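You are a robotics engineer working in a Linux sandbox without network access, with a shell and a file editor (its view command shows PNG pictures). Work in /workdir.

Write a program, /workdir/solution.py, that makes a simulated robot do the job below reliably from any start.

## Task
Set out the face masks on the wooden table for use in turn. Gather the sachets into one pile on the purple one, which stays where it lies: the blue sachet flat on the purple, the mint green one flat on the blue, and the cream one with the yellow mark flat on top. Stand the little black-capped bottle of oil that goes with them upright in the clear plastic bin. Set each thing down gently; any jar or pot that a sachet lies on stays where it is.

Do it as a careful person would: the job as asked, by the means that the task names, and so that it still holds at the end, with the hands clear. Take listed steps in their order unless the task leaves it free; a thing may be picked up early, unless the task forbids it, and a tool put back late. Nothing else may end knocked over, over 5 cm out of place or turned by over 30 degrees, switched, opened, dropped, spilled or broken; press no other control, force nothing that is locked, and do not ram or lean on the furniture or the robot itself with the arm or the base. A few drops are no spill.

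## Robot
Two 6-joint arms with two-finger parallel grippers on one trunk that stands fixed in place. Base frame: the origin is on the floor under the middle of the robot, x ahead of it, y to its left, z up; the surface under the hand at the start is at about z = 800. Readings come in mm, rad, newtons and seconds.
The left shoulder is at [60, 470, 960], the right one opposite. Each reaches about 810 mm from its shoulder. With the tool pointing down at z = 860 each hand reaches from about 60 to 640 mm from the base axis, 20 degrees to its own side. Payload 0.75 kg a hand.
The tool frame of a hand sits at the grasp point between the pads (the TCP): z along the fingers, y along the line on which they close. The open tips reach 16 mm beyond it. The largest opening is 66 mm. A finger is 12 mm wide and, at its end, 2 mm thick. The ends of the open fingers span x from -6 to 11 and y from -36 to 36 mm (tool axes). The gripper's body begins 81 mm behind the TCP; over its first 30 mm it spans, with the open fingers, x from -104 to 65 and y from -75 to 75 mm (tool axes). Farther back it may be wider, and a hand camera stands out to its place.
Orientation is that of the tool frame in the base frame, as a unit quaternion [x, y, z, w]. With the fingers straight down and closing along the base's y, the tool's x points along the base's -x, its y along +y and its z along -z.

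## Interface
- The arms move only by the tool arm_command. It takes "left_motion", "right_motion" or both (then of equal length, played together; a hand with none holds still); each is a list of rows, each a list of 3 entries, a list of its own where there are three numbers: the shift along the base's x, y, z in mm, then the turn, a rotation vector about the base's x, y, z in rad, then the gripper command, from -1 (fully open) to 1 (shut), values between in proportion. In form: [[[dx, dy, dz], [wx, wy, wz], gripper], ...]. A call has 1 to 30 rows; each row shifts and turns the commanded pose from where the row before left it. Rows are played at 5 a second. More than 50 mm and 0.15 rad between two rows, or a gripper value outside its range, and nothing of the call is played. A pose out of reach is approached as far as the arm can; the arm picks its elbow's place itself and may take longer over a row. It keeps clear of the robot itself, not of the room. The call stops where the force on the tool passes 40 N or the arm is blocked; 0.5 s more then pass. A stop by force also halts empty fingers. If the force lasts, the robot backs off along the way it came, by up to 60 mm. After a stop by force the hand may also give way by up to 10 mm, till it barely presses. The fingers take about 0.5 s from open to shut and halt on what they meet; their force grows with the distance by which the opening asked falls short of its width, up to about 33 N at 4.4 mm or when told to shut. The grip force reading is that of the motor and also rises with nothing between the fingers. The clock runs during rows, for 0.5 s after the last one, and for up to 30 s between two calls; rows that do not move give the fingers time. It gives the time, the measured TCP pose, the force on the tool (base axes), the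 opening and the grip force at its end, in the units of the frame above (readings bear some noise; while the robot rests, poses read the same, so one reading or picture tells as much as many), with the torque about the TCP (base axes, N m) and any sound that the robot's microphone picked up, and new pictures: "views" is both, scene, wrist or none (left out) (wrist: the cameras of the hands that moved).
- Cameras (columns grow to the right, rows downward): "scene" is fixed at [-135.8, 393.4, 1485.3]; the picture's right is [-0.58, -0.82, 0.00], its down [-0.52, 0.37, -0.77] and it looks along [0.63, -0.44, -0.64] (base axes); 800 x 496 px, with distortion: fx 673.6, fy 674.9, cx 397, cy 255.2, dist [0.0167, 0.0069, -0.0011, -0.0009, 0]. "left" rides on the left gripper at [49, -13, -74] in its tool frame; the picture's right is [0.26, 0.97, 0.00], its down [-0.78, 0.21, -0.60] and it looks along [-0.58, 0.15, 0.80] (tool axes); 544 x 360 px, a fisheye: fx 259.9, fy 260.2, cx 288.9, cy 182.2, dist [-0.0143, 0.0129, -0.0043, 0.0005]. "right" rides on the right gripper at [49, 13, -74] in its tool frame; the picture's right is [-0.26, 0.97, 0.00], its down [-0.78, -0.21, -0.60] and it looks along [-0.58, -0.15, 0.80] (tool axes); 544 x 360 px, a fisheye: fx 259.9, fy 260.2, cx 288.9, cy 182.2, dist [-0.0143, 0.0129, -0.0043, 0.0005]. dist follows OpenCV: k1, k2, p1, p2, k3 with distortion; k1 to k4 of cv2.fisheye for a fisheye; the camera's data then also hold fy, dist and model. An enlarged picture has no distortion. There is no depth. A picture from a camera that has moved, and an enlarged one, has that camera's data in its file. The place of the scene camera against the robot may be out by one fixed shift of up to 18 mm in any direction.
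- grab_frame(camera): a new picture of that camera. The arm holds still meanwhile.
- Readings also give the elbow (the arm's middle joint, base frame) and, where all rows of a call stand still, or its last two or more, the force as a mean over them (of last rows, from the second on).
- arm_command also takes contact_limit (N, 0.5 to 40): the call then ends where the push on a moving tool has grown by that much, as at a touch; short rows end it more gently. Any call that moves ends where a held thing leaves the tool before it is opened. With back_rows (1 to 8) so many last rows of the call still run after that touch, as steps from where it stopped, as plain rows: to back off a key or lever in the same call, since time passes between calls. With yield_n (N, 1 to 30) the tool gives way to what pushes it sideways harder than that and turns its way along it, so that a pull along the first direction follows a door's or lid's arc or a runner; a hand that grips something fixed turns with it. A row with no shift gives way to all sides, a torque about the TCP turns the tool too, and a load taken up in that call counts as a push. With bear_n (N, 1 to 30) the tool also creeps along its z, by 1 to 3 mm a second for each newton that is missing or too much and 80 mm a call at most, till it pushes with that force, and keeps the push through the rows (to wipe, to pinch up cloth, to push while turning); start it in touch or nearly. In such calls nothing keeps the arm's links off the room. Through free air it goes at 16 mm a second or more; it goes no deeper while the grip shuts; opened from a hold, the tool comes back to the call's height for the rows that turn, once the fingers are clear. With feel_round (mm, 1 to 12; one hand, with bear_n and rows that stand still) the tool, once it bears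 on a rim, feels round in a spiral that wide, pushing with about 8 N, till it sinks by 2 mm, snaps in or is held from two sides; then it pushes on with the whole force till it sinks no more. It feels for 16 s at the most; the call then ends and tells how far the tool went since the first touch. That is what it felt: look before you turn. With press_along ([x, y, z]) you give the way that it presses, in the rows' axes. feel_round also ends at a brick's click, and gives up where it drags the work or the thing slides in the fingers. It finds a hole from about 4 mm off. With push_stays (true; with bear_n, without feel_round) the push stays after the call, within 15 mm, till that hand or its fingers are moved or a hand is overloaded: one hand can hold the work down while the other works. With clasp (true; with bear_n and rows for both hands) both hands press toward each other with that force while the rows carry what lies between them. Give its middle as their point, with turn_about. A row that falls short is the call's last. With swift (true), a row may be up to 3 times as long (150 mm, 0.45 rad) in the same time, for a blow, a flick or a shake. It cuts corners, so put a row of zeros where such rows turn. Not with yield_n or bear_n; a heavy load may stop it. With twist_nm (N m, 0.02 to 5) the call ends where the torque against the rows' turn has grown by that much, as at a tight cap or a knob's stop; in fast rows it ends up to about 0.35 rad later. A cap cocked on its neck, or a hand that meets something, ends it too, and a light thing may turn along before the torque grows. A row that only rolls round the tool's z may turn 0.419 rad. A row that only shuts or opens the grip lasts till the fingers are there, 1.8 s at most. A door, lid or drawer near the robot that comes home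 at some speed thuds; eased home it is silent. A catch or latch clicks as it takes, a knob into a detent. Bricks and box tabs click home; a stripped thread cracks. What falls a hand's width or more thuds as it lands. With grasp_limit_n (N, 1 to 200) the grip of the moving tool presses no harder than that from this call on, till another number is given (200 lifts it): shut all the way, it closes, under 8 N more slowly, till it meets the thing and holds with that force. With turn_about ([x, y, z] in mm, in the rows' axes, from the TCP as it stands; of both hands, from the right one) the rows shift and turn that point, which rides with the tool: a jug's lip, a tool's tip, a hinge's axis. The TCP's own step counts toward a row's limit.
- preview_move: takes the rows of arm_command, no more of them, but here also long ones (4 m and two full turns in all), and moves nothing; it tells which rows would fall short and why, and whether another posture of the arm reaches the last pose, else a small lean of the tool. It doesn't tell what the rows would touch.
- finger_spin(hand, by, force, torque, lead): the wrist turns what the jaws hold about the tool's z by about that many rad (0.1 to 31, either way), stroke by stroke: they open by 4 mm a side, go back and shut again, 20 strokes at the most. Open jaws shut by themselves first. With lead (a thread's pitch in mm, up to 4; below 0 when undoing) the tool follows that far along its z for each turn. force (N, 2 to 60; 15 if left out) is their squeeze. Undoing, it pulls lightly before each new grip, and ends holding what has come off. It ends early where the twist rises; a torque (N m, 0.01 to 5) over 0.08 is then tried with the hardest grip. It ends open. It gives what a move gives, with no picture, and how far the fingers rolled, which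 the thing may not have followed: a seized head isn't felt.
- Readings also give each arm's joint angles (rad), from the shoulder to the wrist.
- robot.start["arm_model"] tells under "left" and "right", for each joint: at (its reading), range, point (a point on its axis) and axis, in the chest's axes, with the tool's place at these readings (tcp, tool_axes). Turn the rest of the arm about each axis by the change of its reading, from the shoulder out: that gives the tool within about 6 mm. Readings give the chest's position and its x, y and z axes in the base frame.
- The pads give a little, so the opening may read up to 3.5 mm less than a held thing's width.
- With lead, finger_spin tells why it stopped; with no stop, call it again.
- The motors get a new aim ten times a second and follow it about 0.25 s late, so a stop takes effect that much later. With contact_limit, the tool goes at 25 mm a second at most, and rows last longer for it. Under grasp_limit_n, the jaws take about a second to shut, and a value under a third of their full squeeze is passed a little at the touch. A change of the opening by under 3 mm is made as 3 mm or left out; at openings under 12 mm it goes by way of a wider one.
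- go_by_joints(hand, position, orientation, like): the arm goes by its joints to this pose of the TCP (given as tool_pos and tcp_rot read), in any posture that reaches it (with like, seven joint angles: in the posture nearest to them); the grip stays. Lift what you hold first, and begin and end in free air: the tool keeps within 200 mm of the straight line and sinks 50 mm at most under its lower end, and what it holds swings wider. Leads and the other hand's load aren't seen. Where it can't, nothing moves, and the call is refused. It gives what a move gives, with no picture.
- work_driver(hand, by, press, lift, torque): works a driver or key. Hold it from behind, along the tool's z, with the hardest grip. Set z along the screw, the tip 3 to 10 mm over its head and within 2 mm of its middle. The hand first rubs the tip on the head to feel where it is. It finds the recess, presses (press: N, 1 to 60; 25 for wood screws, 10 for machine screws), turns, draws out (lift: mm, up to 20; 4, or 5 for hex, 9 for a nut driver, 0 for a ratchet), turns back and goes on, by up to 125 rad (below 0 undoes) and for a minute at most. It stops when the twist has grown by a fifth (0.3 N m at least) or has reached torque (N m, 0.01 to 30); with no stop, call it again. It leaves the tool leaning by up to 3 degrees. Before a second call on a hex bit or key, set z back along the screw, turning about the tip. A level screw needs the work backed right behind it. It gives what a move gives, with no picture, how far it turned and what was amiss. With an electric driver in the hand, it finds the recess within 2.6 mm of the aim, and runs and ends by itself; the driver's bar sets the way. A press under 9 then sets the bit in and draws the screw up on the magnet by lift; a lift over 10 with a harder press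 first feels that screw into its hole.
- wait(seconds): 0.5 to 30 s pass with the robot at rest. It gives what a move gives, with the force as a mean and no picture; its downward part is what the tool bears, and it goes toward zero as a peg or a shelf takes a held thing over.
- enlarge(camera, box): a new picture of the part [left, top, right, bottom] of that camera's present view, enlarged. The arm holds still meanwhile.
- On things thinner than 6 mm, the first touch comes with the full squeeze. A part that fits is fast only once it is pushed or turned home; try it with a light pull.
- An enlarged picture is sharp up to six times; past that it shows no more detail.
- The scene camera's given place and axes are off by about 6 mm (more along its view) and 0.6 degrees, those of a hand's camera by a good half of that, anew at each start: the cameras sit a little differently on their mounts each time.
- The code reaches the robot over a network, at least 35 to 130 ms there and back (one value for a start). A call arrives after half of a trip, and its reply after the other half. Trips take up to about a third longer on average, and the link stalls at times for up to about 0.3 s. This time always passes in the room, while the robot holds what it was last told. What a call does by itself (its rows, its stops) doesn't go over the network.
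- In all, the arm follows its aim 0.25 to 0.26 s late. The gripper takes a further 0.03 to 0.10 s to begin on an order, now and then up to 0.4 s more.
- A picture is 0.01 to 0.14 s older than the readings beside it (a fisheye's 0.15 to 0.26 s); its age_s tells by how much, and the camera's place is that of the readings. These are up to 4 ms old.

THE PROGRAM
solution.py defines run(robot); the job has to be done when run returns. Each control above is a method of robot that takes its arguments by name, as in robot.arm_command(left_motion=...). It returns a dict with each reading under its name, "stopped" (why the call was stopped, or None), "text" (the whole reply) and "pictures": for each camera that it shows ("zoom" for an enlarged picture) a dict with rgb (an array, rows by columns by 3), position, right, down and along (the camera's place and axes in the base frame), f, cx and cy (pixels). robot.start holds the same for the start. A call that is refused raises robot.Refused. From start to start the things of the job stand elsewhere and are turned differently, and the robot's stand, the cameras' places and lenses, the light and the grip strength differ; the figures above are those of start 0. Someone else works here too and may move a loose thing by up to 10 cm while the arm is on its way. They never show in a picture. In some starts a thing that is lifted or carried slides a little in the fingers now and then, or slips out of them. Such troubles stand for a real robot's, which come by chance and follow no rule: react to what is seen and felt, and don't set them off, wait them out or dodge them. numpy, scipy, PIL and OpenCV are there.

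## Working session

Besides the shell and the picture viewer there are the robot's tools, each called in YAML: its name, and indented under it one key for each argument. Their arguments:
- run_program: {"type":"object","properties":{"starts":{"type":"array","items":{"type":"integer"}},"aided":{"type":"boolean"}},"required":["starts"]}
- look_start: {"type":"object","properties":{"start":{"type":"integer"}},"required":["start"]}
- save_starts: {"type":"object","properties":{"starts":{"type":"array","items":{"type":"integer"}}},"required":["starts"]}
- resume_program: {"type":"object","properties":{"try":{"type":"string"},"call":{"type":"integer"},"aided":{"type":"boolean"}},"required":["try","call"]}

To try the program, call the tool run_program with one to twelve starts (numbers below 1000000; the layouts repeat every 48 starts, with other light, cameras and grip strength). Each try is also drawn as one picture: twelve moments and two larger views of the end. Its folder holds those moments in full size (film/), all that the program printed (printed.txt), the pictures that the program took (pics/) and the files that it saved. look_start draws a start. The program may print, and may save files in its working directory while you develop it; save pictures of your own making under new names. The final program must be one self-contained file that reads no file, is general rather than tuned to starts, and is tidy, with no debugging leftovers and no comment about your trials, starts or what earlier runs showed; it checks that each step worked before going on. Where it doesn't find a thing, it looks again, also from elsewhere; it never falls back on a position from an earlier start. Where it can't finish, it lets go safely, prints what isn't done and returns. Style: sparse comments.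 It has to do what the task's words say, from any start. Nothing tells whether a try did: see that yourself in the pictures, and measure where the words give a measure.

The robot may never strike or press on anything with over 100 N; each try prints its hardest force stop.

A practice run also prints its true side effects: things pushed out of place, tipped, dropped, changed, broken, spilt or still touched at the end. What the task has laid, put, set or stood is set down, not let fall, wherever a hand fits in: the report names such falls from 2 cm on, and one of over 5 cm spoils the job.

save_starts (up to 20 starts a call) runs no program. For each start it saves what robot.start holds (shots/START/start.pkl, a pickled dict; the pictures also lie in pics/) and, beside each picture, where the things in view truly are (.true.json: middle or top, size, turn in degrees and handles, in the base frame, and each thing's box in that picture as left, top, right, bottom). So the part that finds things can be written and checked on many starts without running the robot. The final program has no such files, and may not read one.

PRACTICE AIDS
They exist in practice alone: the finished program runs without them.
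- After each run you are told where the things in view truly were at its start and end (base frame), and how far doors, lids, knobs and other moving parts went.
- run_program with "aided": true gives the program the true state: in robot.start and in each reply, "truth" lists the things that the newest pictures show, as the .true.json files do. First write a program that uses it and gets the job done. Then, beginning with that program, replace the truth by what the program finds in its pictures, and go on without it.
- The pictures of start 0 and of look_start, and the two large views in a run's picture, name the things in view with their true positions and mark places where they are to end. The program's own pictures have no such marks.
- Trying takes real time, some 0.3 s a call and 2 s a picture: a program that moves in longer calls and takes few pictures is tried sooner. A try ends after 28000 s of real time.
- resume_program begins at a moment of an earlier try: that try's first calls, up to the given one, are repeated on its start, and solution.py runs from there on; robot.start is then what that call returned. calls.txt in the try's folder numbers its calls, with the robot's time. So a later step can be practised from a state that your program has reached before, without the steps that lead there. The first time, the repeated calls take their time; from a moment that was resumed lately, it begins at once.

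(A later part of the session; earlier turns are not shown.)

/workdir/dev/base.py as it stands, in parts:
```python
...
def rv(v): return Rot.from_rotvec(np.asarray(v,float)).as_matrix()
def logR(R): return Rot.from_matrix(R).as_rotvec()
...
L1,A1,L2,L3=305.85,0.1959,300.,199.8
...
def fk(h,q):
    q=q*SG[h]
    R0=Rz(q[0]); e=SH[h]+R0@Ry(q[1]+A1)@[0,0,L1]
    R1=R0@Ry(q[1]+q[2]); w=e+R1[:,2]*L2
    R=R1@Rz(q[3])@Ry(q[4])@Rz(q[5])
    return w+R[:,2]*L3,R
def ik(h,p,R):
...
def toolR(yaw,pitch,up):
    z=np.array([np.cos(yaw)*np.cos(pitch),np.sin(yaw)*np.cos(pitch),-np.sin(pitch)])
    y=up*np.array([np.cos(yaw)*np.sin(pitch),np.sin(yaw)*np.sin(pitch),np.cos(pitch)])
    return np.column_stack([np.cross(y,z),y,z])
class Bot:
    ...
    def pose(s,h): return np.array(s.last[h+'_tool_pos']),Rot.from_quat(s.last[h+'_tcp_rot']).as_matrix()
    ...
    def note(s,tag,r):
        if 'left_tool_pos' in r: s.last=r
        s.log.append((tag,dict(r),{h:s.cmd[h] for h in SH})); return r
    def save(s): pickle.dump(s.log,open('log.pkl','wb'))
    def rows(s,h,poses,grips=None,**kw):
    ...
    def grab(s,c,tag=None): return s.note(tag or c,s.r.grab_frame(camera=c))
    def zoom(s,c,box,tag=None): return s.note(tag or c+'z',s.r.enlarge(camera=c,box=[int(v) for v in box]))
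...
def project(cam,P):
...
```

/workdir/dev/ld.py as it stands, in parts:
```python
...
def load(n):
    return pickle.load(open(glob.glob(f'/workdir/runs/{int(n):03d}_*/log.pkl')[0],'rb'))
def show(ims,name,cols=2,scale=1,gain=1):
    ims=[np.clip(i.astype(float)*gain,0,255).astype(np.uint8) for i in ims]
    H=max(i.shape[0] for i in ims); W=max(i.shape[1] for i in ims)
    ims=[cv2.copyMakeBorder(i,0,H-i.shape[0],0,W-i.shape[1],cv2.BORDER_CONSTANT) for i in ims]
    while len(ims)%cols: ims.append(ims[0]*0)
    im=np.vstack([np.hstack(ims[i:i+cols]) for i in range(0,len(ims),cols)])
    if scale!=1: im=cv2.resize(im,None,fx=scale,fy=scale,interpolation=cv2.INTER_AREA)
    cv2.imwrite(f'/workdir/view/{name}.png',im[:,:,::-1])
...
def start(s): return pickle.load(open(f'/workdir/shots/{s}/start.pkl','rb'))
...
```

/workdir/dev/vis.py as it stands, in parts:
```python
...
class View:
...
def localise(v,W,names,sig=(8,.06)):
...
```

View /workdir/view/a.png

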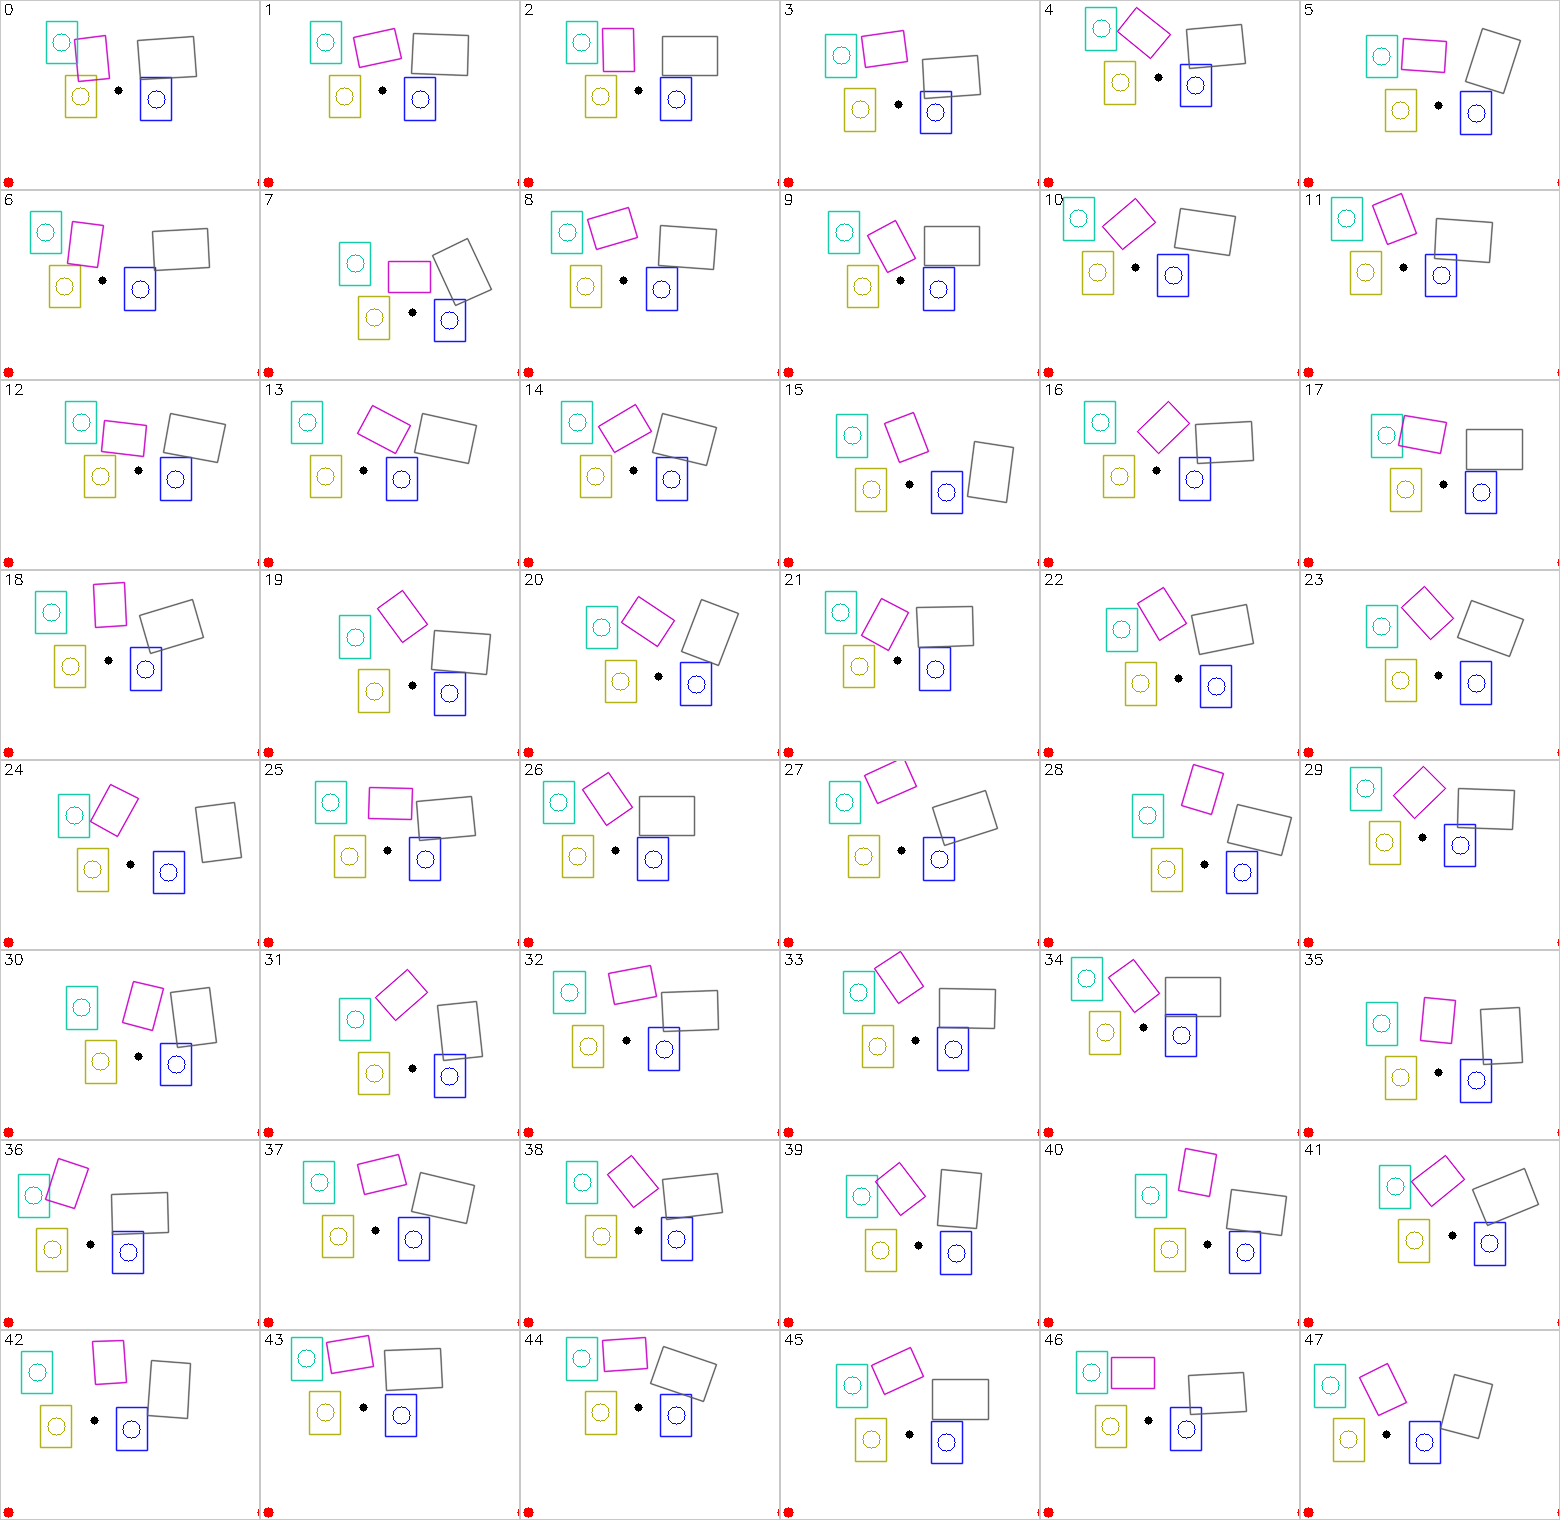

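```bash
cd /workdir; cat > dev/arm.py <<'E'
class Arm:
    def __init__(s,b,h):
        s.b=b; s.h=h; s.aim=b.pose(h); s.way=np.zeros(6); s.bias=np.zeros((2,6)); s.g=-1.; s.e=np.zeros(6)
    @property
    def q(s): return s.b.q(s.h)
    def lag(s,q,way):
        r=L1*np.sin(q[1]+A1)+L2*np.sin(q[1]+q[2])
        plus=np.array([-3.5,4,-2,-7,-6,-7])*1e-3+s.bias[0]; minus=np.array([3.5,.1*r,14,7,6,7])*1e-3+s.bias[1]
        return plus*(1+way)/2+minus*(1-way)/2
    def follow(s,path,grips=None,**kw):
        prev=s.q; poses=[]; G=[]; last=s.aim
        for i,q in enumerate(path):
            s.way=np.clip(s.way+(q-prev)/.002,-1,1); prev=q; P=fk(s.h,q-s.lag(q,s.way)); w=logR(P[1]@last[1].T)
            n=int(max(np.linalg.norm(P[0]-last[0])/48,np.linalg.norm(w)/.145))+1
            for t in np.arange(1,n+1)/n: poses.append((last[0]+(P[0]-last[0])*t,rv(w*t)@last[1])); G.append(s.g if grips is None else grips[i])
            last=P
        s.b.cmd[s.h]=s.aim; r=s.b.rows(s.h,poses,G,**kw); s.aim=s.b.cmd[s.h]; s.g=G[-1]
        if 'out of reach' in r['text']: print('REACH',r['text'][:300])
        return r
    def settle(s,q,tol=1.5):
        for i in range(4):
            a,b=fk(s.h,q),fk(s.h,s.q); d=np.linalg.norm(a[0]-b[0]); w=np.linalg.norm(logR(a[1]@b[1].T))
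            print('   settle',round(d,1),round(np.degrees(w),1),((s.q-q)*1000).round())
            if d<tol and w<.017 or i==3: break
            err=s.q-q
            s.bias[0]+=np.where(s.way>.9,err,0)*.7; s.bias[1]+=np.where(s.way<-.9,err,0)*.7
            s.follow([q])
    def solve(s,p,R,near=None):
        near=s.q if near is None else near
        S=ik(s.h,p-s.e[:3],rv(-s.e[3:])@R); return min(S,key=lambda q:abs(q-near).sum())
    def true(s):
        p,R=fk(s.h,s.q); return p+s.e[:3],rv(s.e[3:])@R
    def line(s,p,R,g=None,step=12,exact=True,**kw):
        p0,R0=s.true(); w=logR(R@R0.T); n=int(max(np.linalg.norm(p-p0)/step,np.linalg.norm(w)/.06))+1; Q=[]; q=s.q
        T=np.arange(1,n+1)/n
        for t in T: q=s.solve(p0+(p-p0)*t,rv(w*t)@R0,q); Q.append(q)
        r=s.follow(Q,None if g is None else list(s.g+(g-s.g)*T),**kw)
        if exact: s.settle(q)
        return r
    def joints(s,q):
        s.way[:]=0; s.bias[:]=0; s.b.joints(s.h,q-s.lag(q,s.way)); s.aim=s.b.cmd[s.h]
    def grip(s,g0,g1,n,**kw):
        s.b.cmd[s.h]=s.aim; s.g=g1; return s.b.rows(s.h,[s.aim]*n,list(np.linspace(g0,g1,n+1)[1:]),**kw)
def name_truth(T):
    o={}; S=sorted({(tuple(t['centre']),t['yaw']) for t in T if t['name']=='face mask sachet' and 'centre' in t})
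    for c,y in S:
        n='blue' if c[2]>880 else 'purple' if c[2]<820 else 'mint' if 'cream' in o else 'cream'
        o[n]=np.array([c[0],c[1],c[2]+.5,np.radians(y+90)])
    return o
E
cat > dev/e4.py <<'E'
def run(robot):
    np.set_printoptions(suppress=True)
    b=Bot(robot); W=name_truth(robot.start['truth']); print(W)
    try:
        b.line('left',[300,250,1150]); b.line('right',[330,-150,1150])
        A=Arm(b,'left'); A.aim=b.cmd['left']; h='left'
        o=W['cream']
        spot=np.array([400,300,802.5])
        def look():
            r=b.grab(h); v=View(r['pictures'][h],b.pose(h),b.last[h+'_width']); v.e=A.e.copy(); n,m,_=localise(v,W,list(W)); A.e=v.e; print('loc',n,round(m,2),v.e[:3].round(1),np.degrees(v.e[3:]).round(1))
        def snap(tag):
            p,R=A.true(); u,v=project(robot.start['pictures']['scene'],p); r=b.zoom('scene',[u-90,v-70,u+90,v+42],'snap')
            T=[t for t in r['truth'] if t['name']=='face mask sachet' and 'centre' in t]; t=min(T,key=lambda t:np.linalg.norm(t['centre']-p))
            print(tag,'tcp',p.round(1),'pitch %.1f'%np.degrees(np.arcsin(-R[2,2])),'w',b.last[h+'_width'],b.last[h+'_finger_force'],b.last[h+'_ft_force'],'| sachet',t['centre'],t['yaw'],t['tilt'],t['foot_top_z'],'in tool',((t['centre']-p)@R).round(1))
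            b.grab(h,'hand'); return t
        yaw=-np.pi/2; th=np.radians(15); R=toolR(yaw,th,-1); d=np.array([0,-1.,0])
        tip=o[:3]+[25,57.5-22,0]+np.array([0,0,14.]); p=tip-R[:,2]*15
        q=[q for q in ik(h,p-d*70+[0,0,110],R) if q[4]>0][0]; A.joints(q)
        A.line(p-d*70+[0,0,60],R); look()
        A.line(p-d*45+[0,0,0],R); look(); snap('pre')
        A.line(p-[0,0,6],R,step=8); look(); snap('in')
        A.line(p,R,g=0.2,step=2,exact=False); snap('half')
        A.grip(.2,1,5); snap('shut')
        A.line(p+[0,0,50],R); t=snap('up')
        th=np.radians(28); R=toolR(yaw,th,-1)
        A.line(np.array([400,440,930.]),R); t=snap('over')
        tip=np.array([400,440,803+93*np.sin(th+.07)]); p=tip-R[:,2]*15
        A.line(p+[0,0,15],R,step=8); snap('near')
        A.line(p,R,step=4); snap('touch')
        far=tip+d*93*np.cos(th+.07); far[2]=803
        # lower finger tip goes down on an arc while the jaws open and the tool gets steeper
        be0=th+.07
        for f in (.33,.66,1):
            be=be0*(1-f)+.03*f; t2=th+(np.radians(45)-th)*f; R=toolR(yaw,t2,-1); w=5+45*f
            low=far-d*93*np.cos(be)+[0,0,93*np.sin(be)]-[0,0,2.5*(1-f)]
            p=low-R[:,2]*15-R[:,1]*w/2
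            A.line(p,R,g=1-w/33,step=4,exact=f==1); snap('arc%.1f'%f)
        A.line(p-d*15,R,step=4); snap('out1')
        A.line(p-d*35,R,step=4); snap('out2')
        A.line(p-d*45+[0,0,100],R); snap('away')
    finally: b.save()
E
cat dev/base.py dev/vis.py dev/arm.py dev/e4.py > solution.py
```

```text
(no output)
```

run_program:
  starts: [17]
  aided: true

```text
start 17: the program crashed; ended at 19 s after 20 calls; force stops 0; side effects: mask honey is still touched; picture: runs/008_start17/film.png
truly, at the start (base frame, mm): oil dropper bottle middle [350.0, -28.0, 840.0], turned -90.0 degrees; clear organiser bin top [480.0, -218.0, 803.0], turned 0.0 degrees; face mask sachet middle [320.0, -168.0, 897.0], turned -90.0 degrees; face mask sachet middle [536.0, 50.0, 802.0], turned 170.0 degrees; face mask sachet middle [530.0, 182.0, 855.0], turned -90.0 degrees; face mask sachet middle [330.0, 112.0, 855.0], turned -90.0 degrees; cotton bud pot middle [320.0, -168.0, 847.0], turned -90.0 degrees; lid middle [350.0, -28.0, 874.0], turned -90.0 degrees; clear organiser bin middle [480.0, -218.0, 837.0], turned 0.0 degrees; clay mask jar middle [330.0, 112.0, 825.0], turned -90.0 degrees; face cream jar middle [530.0, 182.0, 825.0], turned -90.0 degrees
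truly, at the end (base frame, mm): oil dropper bottle middle [350.0, -28.0, 840.0], turned -90.0 degrees; clear organiser bin top [480.0, -218.0, 803.0], turned 0.0 degrees; face mask sachet middle [320.0, -168.0, 897.0], turned -90.0 degrees; face mask sachet middle [536.0, 50.0, 802.0], turned 170.0 degrees; face mask sachet middle [530.0, 182.0, 855.0], turned -90.0 degrees; face mask sachet middle [329.0, 111.0, 855.0]; lid middle [330.0, 112.0, 848.0], turned -90.0 degrees; clay mask jar middle [330.0, 112.0, 825.0], turned -90.0 degrees; face cream jar middle [530.0, 182.0, 825.0], turned -90.0 degrees; lid middle [350.0, -28.0, 874.0], turned -90.0 degrees; cotton bud pot middle [320.0, -168.0, 847.0], turned -90.0 degrees; clear organiser bin middle [480.0, -218.0, 837.0], turned 0.0 degrees
{'blue': array([ 320. , -168. ,  897.5,    0. ]), 'cream': array([330. , 112. , 855.5,   0. ]), 'mint': array([530. , 182. , 855.5,   0. ]), 'purple': array([536.        ,  50.        , 802.5       ,   4.53785606])}
   settle 1.7 0.5 [ 1. -8.  0. -1. -6.  1.]
   settle 0.6 0.3 [ 1. -1.  0. -1. -5. -1.]
loc 232 0.24 [ 0.1 -4.2 -0.5] [-0.9  2.4 -2.3]
   settle 1.6 0.3 [-0. -1.  3. -5. -1.  2.]
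   settle 0.5 0.2 [-0.  1.  1.  2. -1. -5.]
loc 138 0.32 [ 1.1 -7.8 -0.4] [-1.7  1.9 -0.4]
pre tcp [356.2 203.5 873. ] pitch 14.2 w 66.1 0.0 [-7.6, 2.4, 5.5] | sachet [330.0, 112.0, 855.0] -90.0 0 [853.0, 858.0] in tool [29.5 -5.1 92.2]
   settle 3.1 0.9 [ 7.  9. -3. 17. -1.  4.]
   settle 3.4 0.8 [ -0.   9.  -3.  -4.  -3. -15.]
   settle 1.9 0.4 [-0.  5. -3. -4. -3. -5.]
   settle 0.9 0.3 [-0. -2. -1. -2. -3. -1.]
loc 116 0.33 [ 3.9 -8.4 -2. ] [-1.6  1.6 -0.8]
in tcp [358.5 161.4 866.4] pitch 15.2 w 66.1 0.1 [11.1, -4.7, -9.9] | sachet [330.0, 112.0, 855.0] -90.0 0 [853.0, 858.0] in tool [28.3 -2.3 50.8]
Traceback (most recent call last):
  File "solution.py", line 263, in run
    A.line(p,R,g=0.2,step=2,exact=False); snap('half')
                                          ~~~~^^^^^^^^
  File "solution.py", line 255, in snap
    print(tag,'tcp',p.round(1),'pitch %.1f'%np.degrees(np.arcsin(-R[2,2])),'w',b.last[h+'_width'],b.last[h+'_finger_force'],b.last[h+'_ft_force'],'| sachet',t['centre'],t['yaw'],t['tilt'],t['foot_top_z'],'in tool',((t['centre']-p)@R).round(1))
                                                                                                                                                                         ~^^^^^^^
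KeyError: 'yaw'
```

```bash
cd /workdir; sed -i "s/t\['centre'\],t\['yaw'\],t\['tilt'\],t\['foot_top_z'\],/{k:v for k,v in t.items() if k not in ('name','box','size')},/" dev/e4.py; sed -i "s/^            print('   settle'.*$/            pass/" dev/arm.py; cat dev/base.py dev/vis.py dev/arm.py dev/e4.py > solution.py
```

```text
(no output)
```

run_program:
  starts: [17]
  aided: true

```text
start 17: the program crashed; ended at 40 s after 47 calls; force stops 0; side effects: none; picture: runs/009_start17/film.png
truly, at the start (base frame, mm): oil dropper bottle middle [350.0, -28.0, 840.0], turned -90.0 degrees; clear organiser bin top [480.0, -218.0, 803.0], turned 0.0 degrees; face mask sachet middle [320.0, -168.0, 897.0], turned -90.0 degrees; face mask sachet middle [536.0, 50.0, 802.0], turned 170.0 degrees; face mask sachet middle [530.0, 182.0, 855.0], turned -90.0 degrees; face mask sachet middle [330.0, 112.0, 855.0], turned -90.0 degrees; cotton bud pot middle [320.0, -168.0, 847.0], turned -90.0 degrees; lid middle [350.0, -28.0, 874.0], turned -90.0 degrees; clear organiser bin middle [480.0, -218.0, 837.0], turned 0.0 degrees; clay mask jar middle [330.0, 112.0, 825.0], turned -90.0 degrees; face cream jar middle [530.0, 182.0, 825.0], turned -90.0 degrees
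truly, at the end (base frame, mm): oil dropper bottle middle [350.0, -28.0, 840.0], turned -90.0 degrees; clear organiser bin top [480.0, -218.0, 803.0], turned 0.0 degrees; face mask sachet middle [320.0, -168.0, 897.0], turned -90.0 degrees; face mask sachet middle [536.0, 50.0, 802.0], turned 170.0 degrees; face mask sachet middle [530.0, 182.0, 855.0], turned -90.0 degrees; face mask sachet middle [389.0, 395.0, 803.0]; lid middle [350.0, -28.0, 874.0], turned -90.0 degrees; lid middle [530.0, 182.0, 848.0], turned -90.0 degrees; face cream jar middle [530.0, 182.0, 825.0], turned -90.0 degrees; cotton bud pot middle [320.0, -168.0, 847.0], turned -90.0 degrees; lid middle [330.0, 112.0, 848.0], turned -90.0 degrees; clay mask jar middle [330.0, 112.0, 825.0], turned -90.0 degrees; clear organiser bin middle [480.0, -218.0, 837.0], turned 0.0 degrees
3.0} in tool [22.1 21.9 49. ]
over tcp [399.2 440.4 930.5] pitch 28.1 w 0.6 32.8 [-11.7, -7.1, 1.1] | sachet {'centre': [373.0, 434.0, 870.0], 'corners': [[446.0, 458.0, 928.0], [445.0, 468.0, 815.0], [300.0, 410.0, 811.0], [301.0, 400.0, 924.0]], 'top_z': 930.0} in tool [26.2 50.3 34.2]
near tcp [399.5 453.8 873.7] pitch 27.9 w 0.6 34.1 [-10.7, -3.1, 4.7] | sachet {'centre': [391.0, 405.0, 832.0], 'corners': [[482.0, 391.0, 805.0], [447.0, 471.0, 873.0], [302.0, 414.0, 865.0], [338.0, 331.0, 804.0]], 'top_z': 874.0} in tool [ 8.5 14.  62.7]
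touch tcp [400.1 453.9 859.2] pitch 28.1 w 0.8 33.5 [-5.2, -1.0, 4.9] | sachet {'centre': [389.0, 401.0, 823.0], 'corners': [[479.0, 377.0, 804.0], [449.0, 468.0, 855.0], [300.0, 421.0, 853.0], [330.0, 328.0, 804.0]], 'top_z': 858.0} in tool [11.1  7.  63.7]
arc0.3 tcp [402.  455.2 853.2] pitch 33.7 w 20.2 0.1 [11.9, 7.0, -7.5] | sachet {'centre': [389.0, 395.0, 803.0], 'corners': [[478.0, 359.0, 804.0], [451.0, 469.0, 804.0], [300.0, 431.0, 804.0], [327.0, 321.0, 804.0]], 'top_z': 805.0} in tool [13.5  8.4 77.8]
arc0.7 tcp [401.7 453.8 845.3] pitch 39.3 w 35.3 0.0 [12.4, 6.7, -6.5] | sachet {'centre': [389.0, 395.0, 803.0], 'corners': [[478.0, 359.0, 804.0], [451.0, 469.0, 804.0], [300.0, 431.0, 804.0], [327.0, 321.0, 804.0]], 'top_z': 805.0} in tool [13.1 -4.5 72.2]
Traceback (most recent call last):
  File "solution.py", line 278, in run
    A.line(p,R,g=1-w/33,step=4,exact=f==1); snap('arc%.1f'%f)
                                            ~~~~^^^^^^^^^^^^^
  File "solution.py", line 253, in snap
    p,R=A.true(); u,v=project(robot.start['pictures']['scene'],p); r=b.zoom('scene',[u-90,v-70,u+90,v+42],'snap')
                                                                     ~~~~~~^^^^^^^^^^^^^^^^^^^^^^^^^^^^^^^^^^^^^^
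  File "solution.py", line 78, in zoom
    def zoom(s,c,box,tag=None): return s.note(tag or c+'z',s.r.enlarge(camera=c,box=[int(v) for v in box]))
                                                           ~~~~~~~~~~~^^^^^^^^^^^^^^^^^^^^^^^^^^^^^^^^^^^^
Refused: 501 is not a number from 0 to 496
```

```bash
cd /workdir; head -12 runs/009_start17/printed.txt | cut -c1-330; python3 - <<'E'
import sys; sys.path.insert(0,'/workdir/dev')
from ld import *
L=load(9)
S=[cv2.resize(r['pictures']['zoom']['rgb'],(544,340)) for t,r,c in L if t=='snap']; H=[r['pictures']['left']['rgb'] for t,r,c in L if t=='hand']
S=[np.clip(s*1.8,0,255) for s in S]
show([S[1],S[2],S[3],H[1],H[2],H[3],S[4],S[5],S[7],H[4],H[5],H[7]],'a',cols=3,scale=.9)
E
```

```text
{'blue': array([ 320. , -168. ,  897.5,    0. ]), 'cream': array([330. , 112. , 855.5,   0. ]), 'mint': array([530. , 182. , 855.5,   0. ]), 'purple': array([536.        ,  50.        , 802.5       ,   4.53785606])}
loc 229 0.21 [-0.2 -4.1 -1.1] [-0.9  2.5 -2.2]
loc 137 0.29 [ 1.3 -7.3 -0.2] [-1.6  1.9 -0.9]
pre tcp [356.4 204.6 874. ] pitch 14.2 w 66.1 0.0 [-3.8, -0.9, 4.9] | sachet {'centre': [330.0, 112.0, 855.0], 'yaw': -90.0, 'tilt': 0, 'foot_top_z': [853.0, 858.0]} in tool [28.7 -4.3 93.8]
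loc 120 0.35 [ 3.4 -8.6 -1.8] [-1.7  1.4 -0.6]
in tcp [357.7 160.7 865.8] pitch 15.0 w 66.1 0.1 [7.3, -4.1, -9.6] | sachet {'centre': [330.0, 112.0, 855.0], 'yaw': -90.0, 'tilt': 0, 'foot_top_z': [853.0, 858.0]} in tool [28.  -2.3 49.7]
half tcp [356.  161.6 873.2] pitch 14.9 w 26.6 0.0 [9.9, -4.3, -10.7] | sachet {'centre': [330.0, 112.0, 855.0], 'corners': [[407.0, 56.0, 845.0], [407.0, 169.0, 857.0], [252.0, 168.0, 857.0], [252.0, 56.0, 844.0]], 'top_z': 868.0} in tool [25.9  5.  52.6]
shut tcp [355.7 162.6 873.2] pitch 14.9 w 0.6 32.8 [7.0, -4.5, -2.1] | sachet {'centre': [330.0, 111.0, 858.0], 'corners': [[407.0, 58.0, 841.0], [406.0, 168.0, 867.0], [253.0, 168.0, 862.0], [253.0, 57.0, 838.0]], 'top_z': 878.0} in tool [25.8  1.5 53.7]
up tcp [355.9 162.7 922.8] pitch 15.0 w 0.6 33.2 [3.5, 0.3, -9.5] | sachet {'centre': [334.0, 121.0, 889.0], 'corners': [[417.0, 77.0, 868.0], [405.0, 169.0, 930.0], [254.0, 173.0, 901.0], [265.0, 80.0, 837.0]], 'top_z': 933.0} in tool [22.1 21.9 49. ]
over tcp [399.2 440.4 930.5] pitch 28.1 w 0.6 32.8 [-11.7, -7.1, 1.1] | sachet {'centre': [373.0, 434.0, 870.0], 'corners': [[446.0, 458.0, 928.0], [445.0, 468.0, 815.0], [300.0, 410.0, 811.0], [301.0, 400.0, 924.0]], 'top_z': 930.0} in tool [26.2 50.3 34.2]
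near tcp [399.5 453.8 873.7] pitch 27.9 w 0.6 34.1 [-10.7, -3.1, 4.7] | sachet {'centre': [391.0, 405.0, 832.0], 'corners': [[482.0, 391.0, 805.0], [447.0, 471.0, 873.0], [302.0, 414.0, 865.0], [338.0, 331.0, 804.0]], 'top_z': 874.0} in tool [ 8.5 14.  62.7]
touch tcp [400.1 453.9 859.2] pitch 28.1 w 0.8 33.5 [-5.2, -1.0, 4.9] | sachet {'centre': [389.0, 401.0, 823.0], 'corners': [[479.0, 377.0, 804.0], [449.0, 468.0, 855.0], [300.0, 421.0, 853.0], [330.0, 328.0, 804.0]], 'top_z': 858.0} in tool [11.1  7.  63.7]
```

View /workdir/view/a.png

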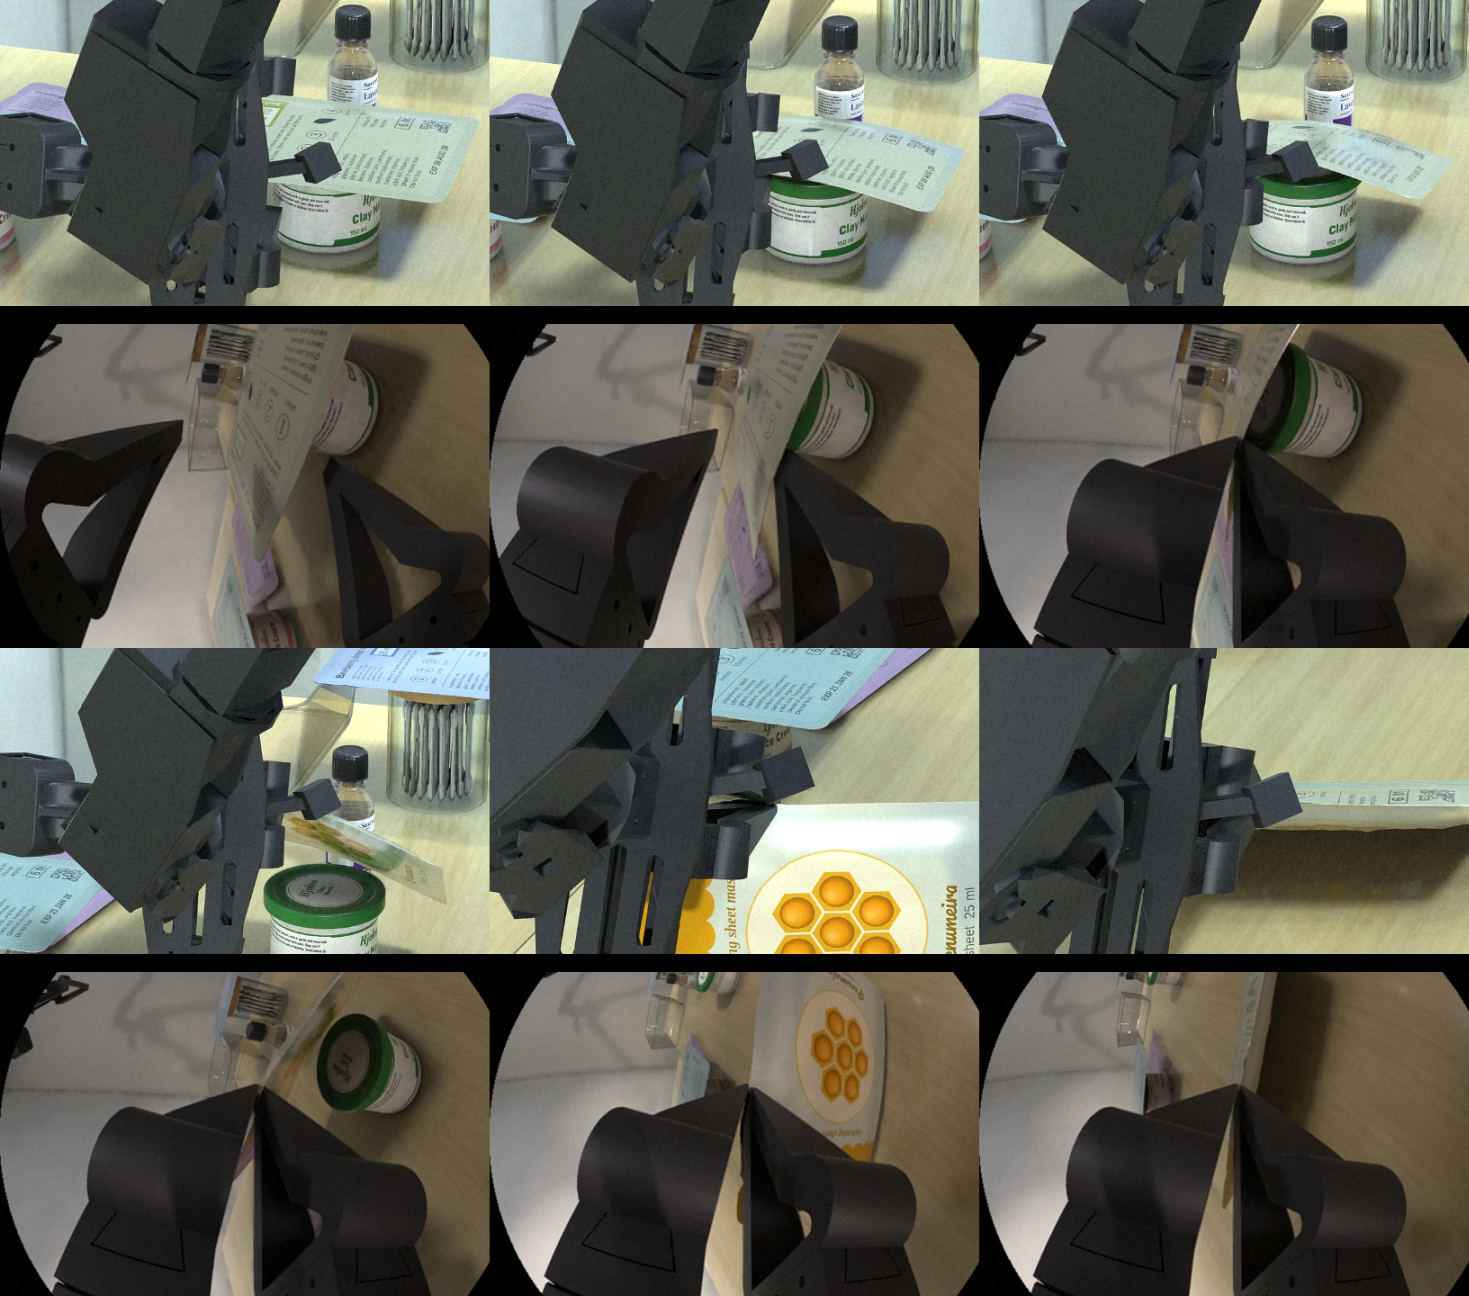

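```bash
cd /workdir; python3 - <<'E'
s=open('dev/base.py').read()
s=s.replace("box=[int(v) for v in box]))","box=[int(v) for v in np.clip(box,0,[800,496,800,496] if c=='scene' else [544,360,544,360])]))")
open('dev/base.py','w').write(s)
E
cat > dev/e5.py <<'E'
def run(robot):
    np.set_printoptions(suppress=True,linewidth=200)
    b=Bot(robot); W=name_truth(robot.start['truth'])
    var={112:0,130:1,165:2}[int(W['cream'][1])]
    try:
        b.line('left',[300,250,1150]); b.line('right',[330,-150,1150])
        A=Arm(b,'left'); A.aim=b.cmd['left']; h='left'
        o=W['cream']
        def look():
            r=b.grab(h); v=View(r['pictures'][h],b.pose(h),b.last[h+'_width']); v.e=A.e.copy(); n,m,_=localise(v,W,list(W)); A.e=v.e
        def snap(tag,pic=False):
            p,R=A.true()
            if pic: u,v=project(robot.start['pictures']['scene'],p); r=b.zoom('scene',[u-110,v-40,u+110,v+97],'snap')
            r=b.grab(h,'hand')
            T=[t for t in r['truth'] if t['name']=='face mask sachet' and 'centre' in t]; t=min(T,key=lambda t:np.linalg.norm(t['centre']-p))
            print(tag,'tcp',p.round(),'pitch %.0f'%np.degrees(np.arcsin(-R[2,2])),'w',b.last[h+'_width'],'| c',np.array(t['centre'],int),'tool:',((np.array([t['centre']]+t.get('corners',[]))-p)@R).round().astype(int).tolist())
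            return t
        if var==0: yaw=-np.pi/2; edge=o[:3]+[0,57.5,0]; d0,d1=17,42
        if var==1: yaw=-np.pi/4; edge=o[:3]+[-76,54.5,0]; d0,d1=45,52
        if var==2: o=W['mint']; yaw=-.35; edge=o[:3]+[-79,15,0]; d0,d1=38,48
        th=np.radians(15); R=toolR(yaw,th,-1); d=np.array([np.cos(yaw),np.sin(yaw),0]); Z=np.array([0,0,1.])
        def at(depth,z,w): return edge+d*depth+Z*z-R[:,2]*15-R[:,1]*w/2
        p=at(d0,-16,56)
        q=[q for q in ik(h,p-d*70+[0,0,110],R) if q[4]>0][0]; A.joints(q)
        A.line(p-d*(d0+25)+[0,0,60],R,g=1-56/33); look()
        A.line(p-d*(d0+15),R); look()
        A.line(p,R,step=8); snap('in')
        A.line(at(d0,5,30),R,g=1-30/33,step=4); snap('raised')
        A.line(at(d1,6,30),R,step=4); snap('deep')
        A.line(at(d1,8,4),R,g=1-10/33,step=4,exact=False)
        A.grip(A.g,1,4); snap('shut')
        p=A.true()[0]
        A.line(p+[0,0,50],R); snap('up')
        A.line(p+[0,0,170],R); snap('up2',True)
        R=toolR(-.3,th,-1); A.line(np.array([450,330,1030.]),R); snap('turned',True)
        b.note('wait',robot.wait(seconds=10)); snap('later')
        R=toolR(-.3,.8,-1); A.line(np.array([450,330,1030.]),R); snap('steep',True)
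    finally: b.save()
E
cat dev/base.py dev/vis.py dev/arm.py dev/e5.py > solution.py
```

```text
(no output)
```

run_program:
  starts: [17,5,15]
  aided: true

```text
start 17: the program ran to its end; ended at 60 s after 41 calls; force stops 1, the hardest at 51 N; side effects: mask honey on the floor; mask honey was dropped, not set down; face mask sachet was let fall 91 cm into its place; picture: runs/010_start17/film.png
truly, at the start (base frame, mm): oil dropper bottle middle [350.0, -28.0, 840.0], turned -90.0 degrees; clear organiser bin top [480.0, -218.0, 803.0], turned 0.0 degrees; face mask sachet middle [320.0, -168.0, 897.0], turned -90.0 degrees; face mask sachet middle [536.0, 50.0, 802.0], turned 170.0 degrees; face mask sachet middle [530.0, 182.0, 855.0], turned -90.0 degrees; face mask sachet middle [330.0, 112.0, 855.0], turned -90.0 degrees; cotton bud pot middle [320.0, -168.0, 847.0], turned -90.0 degrees; lid middle [350.0, -28.0, 874.0], turned -90.0 degrees; clear organiser bin middle [480.0, -218.0, 837.0], turned 0.0 degrees; clay mask jar middle [330.0, 112.0, 825.0], turned -90.0 degrees; face cream jar middle [530.0, 182.0, 825.0], turned -90.0 degrees
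truly, at the end (base frame, mm): oil dropper bottle middle [350.0, -28.0, 840.0], turned -90.0 degrees; clear organiser bin top [480.0, -218.0, 803.0], turned 0.0 degrees; face mask sachet middle [320.0, -168.0, 897.0], turned -90.0 degrees; face mask sachet middle [536.0, 50.0, 802.0], turned 170.0 degrees; face mask sachet middle [530.0, 182.0, 855.0], turned -90.0 degrees; lid middle [350.0, -28.0, 874.0], turned -90.0 degrees; cotton bud pot middle [320.0, -168.0, 847.0], turned -90.0 degrees; lid middle [323.0, 70.0, 848.0], turned -116.0 degrees; clay mask jar middle [323.0, 70.0, 825.0], turned -116.0 degrees; clear organiser bin middle [480.0, -218.0, 837.0], turned 0.0 degrees; face cream jar middle [530.0, 182.0, 825.0], turned -90.0 degrees
-0.002, 2.016, 0.867]
right_elbow: [158.0, -353.1, 1225.0]
left joints allow a turn about the tool's z of: [2.793, -3.142]
chest position: [-0.2, 0.1, 960.0]
chest axes: [[1.0, 0.0, 0.0001], [0.0, 1.0, 0.0], [-0.0001, 0.0, 1.0]]
stops so far: 1, the hardest at 51 N
stopped in row 11 (left hand): the force on the tool passed its limit at 51 N (the readings are from after the stop); the commanded pose is now the measured one
STOP time: 57.6
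left_tool_pos: [174.9, 324.9, 1003.6]
left_tcp_rot: [-0.553, -0.424, 0.627, 0.349]
left_ft_force: [0.7, -0.9, 0.9]
left_torque: [-0.13, 0.21, -0.06]
left_width: 0.0
left_finger_force: 25.8
left_joint angles: [0.356, 0.293, 0.0, 2.164, 0.628, 2.185, -1.599]
left_elbow: [194.9, 420.0, 1230.1]
left hand out of reach, approached as far as the arm can: row 12 (row 12: joint 5 at its end (1 is at the shoulder); short by 24.0 mm and 0.122 rad)
right_tool_pos: [332.4, -146.3, 1152.7]
right_tcp_rot: [-0.002, 1.0, -0.003, -0.002]
right_ft_force: [-2.8, -5.1, -4.6]
right_torque: [0.27, -0.12, 0.04]
right_width: 66.1
right_finger_force: 0.0
right_joint angles: [0.873, 0.326, 0.0, 0.805, -0.002, 2.018, 0.867]
right_elbow: [158.0, -353.1, 1225.0]
left joints allow a turn about the tool's z of: [1.396, -4.538]
chest position: [-0.1, 0.1, 960.0]
chest axes: [[1.0, 0.0, 0.0], [0.0, 1.0, 0.0], [0.0, 0.0, 1.0]]
stops so far: 1, the hardest at 51 N
stopped in row 12 (left hand): the held thing left the tool; the commanded pose is now the measured one
REACH time: 57.6
left_tool_pos: [174.9, 324.9, 1003.6]
left_tcp_rot: [-0.553, -0.424, 0.627, 0.349]
left_ft_force: [0.7, -0.9, 0.9]
left_torque: [-0.13, 0.21, -0.06]
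left_width: 0.0
left_finger_force: 25.8
left_joint angles: [0.356, 0.293, 0.0, 2.164, 0.628, 2.185, -1.599]
left_elbow: [194.9, 420.0, 1230.
REACH time: 58.5
left_tool_pos: [175.0, 323.8, 1004.2]
left_tcp_rot: [-0.545, -0.432, 0.623, 0.357]
left_ft_force: [6.9, -2.1, -1.8]
left_torque: [0.14, -0.46, 0.08]
left_width: 0.0
left_finger_force: 25.5
left_joint angles: [0.358, 0.293, 0.0, 2.164, 0.635, 2.187, -1.569]
left_elbow: [194.9, 420.0, 1230.
REACH time: 59.3
left_tool_pos: [174.8, 323.7, 1004.3]
left_tcp_rot: [-0.545, -0.431, 0.624, 0.358]
left_ft_force: [2.0, 0.2, -0.5]
left_torque: [0.08, -0.29, 0.01]
left_width: 0.0
left_finger_force: 25.6
left_joint angles: [0.358, 0.293, 0.0, 2.164, 0.635, 2.187, -1.569]
left_elbow: [194.9, 420.0, 1230.1
steep tcp [ 175.  317. 1004.] pitch -4 w 0.0 | c [530 182 855] tool: [[-118, 187, -343]]

start 5: the program crashed; ended at 16 s after 13 calls; force stops 0; side effects: none; picture: runs/010_start5/film.png
truly, at the start (base frame, mm): oil dropper bottle middle [348.0, -10.0, 840.0], turned -90.0 degrees; clear organiser bin top [512.0, -211.0, 803.0], turned 72.0 degrees; face mask sachet middle [318.0, -150.0, 897.0], turned -90.0 degrees; face mask sachet middle [532.0, 44.0, 802.0], turned 176.0 degrees; face mask sachet middle [528.0, 200.0, 855.0], turned -90.0 degrees; face mask sachet middle [328.0, 130.0, 855.0], turned -90.0 degrees; cotton bud pot middle [318.0, -150.0, 847.0], turned -90.0 degrees; lid middle [348.0, -10.0, 874.0], turned -90.0 degrees; clay mask jar middle [328.0, 130.0, 825.0], turned -90.0 degrees; clear organiser bin middle [512.0, -211.0, 837.0], turned 72.0 degrees; face cream jar middle [528.0, 200.0, 825.0], turned -90.0 degrees
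truly, at the end (base frame, mm): oil dropper bottle middle [348.0, -10.0, 840.0], turned -90.0 degrees; clear organiser bin top [512.0, -211.0, 803.0], turned 72.0 degrees; face mask sachet middle [318.0, -150.0, 897.0], turned -90.0 degrees; face mask sachet middle [532.0, 44.0, 802.0], turned 176.0 degrees; face mask sachet middle [528.0, 200.0, 855.0], turned -90.0 degrees; face mask sachet middle [328.0, 130.0, 855.0], turned -90.0 degrees; clay mask jar middle [328.0, 130.0, 825.0], turned -90.0 degrees; lid middle [348.0, -10.0, 874.0], turned -90.0 degrees; cotton bud pot middle [318.0, -150.0, 847.0], turned -90.0 degrees; face cream jar middle [528.0, 200.0, 825.0], turned -90.0 degrees; clear organiser bin middle [512.0, -211.0, 837.0], turned 72.0 degrees
REACH time: 13.3
left_tool_pos: [240.7, 208.4, 889.2]
left_tcp_rot: [-0.325, 0.723, -0.564, 0.232]
left_ft_force: [-1.5, 6.1, 11.9]
left_torque: [0.26, 0.21, -0.06]
left_width: 55.0
left_finger_force: 0.0
left_joint angles: [1.265, 0.215, 0.0, 2.883, -2.628, 1.274, -1.56]
left_elbow: [96.9, 353.1, 1239.9]
REACH time: 14.1
left_tool_pos: [240.8, 208.2, 889.1]
left_tcp_rot: [-0.325, 0.723, -0.564, 0.232]
left_ft_force: [-1.9, 6.0, 11.3]
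left_torque: [0.3, 0.28, -0.01]
left_width: 55.0
left_finger_force: 0.1
left_joint angles: [1.265, 0.216, 0.0, 2.883, -2.628, 1.274, -1.56]
left_elbow: [96.9, 353.1, 1239.9]

REACH time: 14.9
left_tool_pos: [240.9, 208.0, 889.2]
left_tcp_rot: [-0.325, 0.722, -0.564, 0.232]
left_ft_force: [-2.4, 5.1, 10.6]
left_torque: [0.22, 0.24, -0.05]
left_width: 55.0
left_finger_force: 0.1
left_joint angles: [1.265, 0.216, 0.0, 2.882, -2.628, 1.274, -1.56]
left_elbow: [96.9, 353.1, 1239.9]
REACH time: 15.7
left_tool_pos: [240.8, 207.7, 889.3]
left_tcp_rot: [-0.325, 0.722, -0.564, 0.232]
left_ft_force: [-1.4, 4.8, 11.6]
left_torque: [0.25, 0.25, -0.01]
left_width: 55.0
left_finger_force: 0.0
left_joint angles: [1.265, 0.216, 0.0, 2.882, -2.628, 1.276, -1.56]
left_elbow: [96.9, 353.1, 1239.9]
Traceback (most recent call last):
  File "solution.py", line 267, in run
    A.line(p-d*(d0+15),R); look()
                           ~~~~^^
  File "solution.py", line 251, in look
    r=b.grab(h); v=View(r['pictures'][h],b.pose(h),b.last[h+'_width']); v.e=A.e.copy(); n,m,_=localise(v,W,list(W)); A.e=v.e
                                                                                              ~~~~~~~~^^^^^^^^^^^^^
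  File "solution.py", line 183, in localise
    coarse(v,W,names); S=np.repeat(sig,3)
    ~~~~~~^^^^^^^^^^^
  File "solution.py", line 180, in coarse
    uv=np.array([v.px(P,e) for e in E]); sc+=w*((sample(v.member(k),uv)-.3)*sample(v.ok,uv)).sum(1)
                                                 ~~~~~~^^^^^^^^^^^^^^^^
  File "solution.py", line 110, in sample
    o=cv2.remap(img,u[...,0],u[...,1],cv2.INTER_LINEAR,borderValue=0)
cv2.error: OpenCV(4.12.0) /io/opencv/modules/imgproc/src/imgwarp.cpp:1703: error: (-215:Assertion failed) !_map1.empty() in function 'remap'

start 15: the program crashed; ended at 55 s after 43 calls; force stops 0; side effects: mask cucumber is still touched; picture: runs/010_start15/film.png
truly, at the start (base frame, mm): oil dropper bottle middle [350.0, 25.0, 840.0], turned -90.0 degrees; clear organiser bin top [397.0, -276.0, 803.0], turned 82.0 degrees; face mask sachet middle [320.0, -115.0, 897.0], turned -90.0 degrees; face mask sachet middle [524.0, 36.0, 802.0], turned -69.0 degrees; face mask sachet middle [530.0, 235.0, 855.0], turned -90.0 degrees; face mask sachet middle [330.0, 165.0, 855.0], turned -90.0 degrees; cotton bud pot middle [320.0, -115.0, 847.0], turned -90.0 degrees; lid middle [350.0, 25.0, 874.0], turned -90.0 degrees; clear organiser bin middle [397.0, -276.0, 837.0], turned 82.0 degrees; clay mask jar middle [330.0, 165.0, 825.0], turned -90.0 degrees; face cream jar middle [530.0, 235.0, 825.0], turned -90.0 degrees
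truly, at the end (base frame, mm): oil dropper bottle middle [350.0, 25.0, 840.0], turned -90.0 degrees; clear organiser bin top [397.0, -276.0, 803.0], turned 82.0 degrees; face mask sachet middle [320.0, -115.0, 897.0], turned -90.0 degrees; face mask sachet middle [524.0, 36.0, 802.0], turned -69.0 degrees; face mask sachet middle [554.0, 463.0, 1120.0]; face mask sachet middle [330.0, 165.0, 855.0], turned -90.0 degrees; cotton bud pot middle [320.0, -115.0, 847.0], turned -90.0 degrees; lid middle [350.0, 25.0, 874.0], turned -90.0 degrees; clear organiser bin middle [397.0, -276.0, 837.0], turned 82.0 degrees; lid middle [530.0, 235.0, 848.0], turned -91.0 degrees; face cream jar middle [530.0, 235.0, 825.0], turned -91.0 degrees
-0.495, 0.699, -0.405, 0.319]
left_ft_force: [-7.6, 0.5, -1.2]
left_torque: [0.04, -0.06, -0.01]
left_width: 1.1
left_finger_force: 31.6
left_joint angles: [0.382, -0.258, 0.0, 2.334, -1.761, 0.084, -2.958]
left_elbow: [41.9, 477.1, 126
REACH time: 50.0
left_tool_pos: [455.2, 328.2, 1027.8]
left_tcp_rot: [-0.506, 0.693, -0.409, 0.31]
left_ft_force: [-5.4, 2.2, -2.0]
left_torque: [0.16, -0.1, 0.21]
left_width: 1.1
left_finger_force: 32.1
left_joint angles: [0.382, -0.26, 0.0, 2.327, -1.62, 0.079, -3.068]
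left_elbow: [41.9, 477.1, 1264.9]

REACH time: 52.0
left_tool_pos: [451.0, 313.8, 1090.2]
left_tcp_rot: [-0.308, 0.61, -0.531, 0.501]
left_ft_force: [2.1, -0.4, 8.7]
left_torque: [0.04, 0.5, 0.02]
left_width: 1.1
left_finger_force: 32.5
left_joint angles: [0.408, -0.234, 0.0, 2.484, -3.053, 0.745, -1.93]
left_elbow: [48.9, 475.0, 1266.0]
l
REACH time: 54.8
left_tool_pos: [539.9, 439.4, 1154.7]
left_tcp_rot: [-0.187, 0.321, -0.053, 0.927]
left_ft_force: [-14.2, 3.4, 3.7]
left_torque: [-0.2, 0.43, -0.07]
left_width: 1.1
left_finger_force: 32.0
left_joint angles: [0.255, 0.344, 0.0, 2.014, -2.662, 1.719, -3.051]
left_elbow: [212.1, 430.0, 1222
Traceback (most recent call last):
  File "solution.py", line 278, in run
    R=toolR(-.3,.8,-1); A.line(np.array([450,330,1030.]),R); snap('steep',True)
                                                             ~~~~^^^^^^^^^^^^^^
  File "solution.py", line 254, in snap
    if pic: u,v=project(robot.start['pictures']['scene'],p); r=b.zoom('scene',[u-110,v-40,u+110,v+97],'snap')
                                                               ~~~~~~^^^^^^^^^^^^^^^^^^^^^^^^^^^^^^^^^^^^^^^^
  File "solution.py", line 78, in zoom
    def zoom(s,c,box,tag=None): return s.note(tag or c+'z',s.r.enlarge(camera=c,box=[int(v) for v in np.clip(box,0,[800,496,800,496] if c=='scene' else [544,360,544,360])]))
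                                                           ~~~~~~~~~~~^^^^^^^^^^^^^^^^^^^^^^^^^^^^^^^^^^^^^^^^^^^^^^^^^^^^^^^^^^^^^^^^^^^^^^^^^^^^^^^^^^^^^^^^^^^^^^^^^^^^^^
Refused: the box must be [left, top, right, bottom]
```

```bash
ls /workdir/runs
```

```text
002_start1
005_start0
006_start0
007_start0
008_start17
009_start17
010_start15
010_start17
010_start5
```

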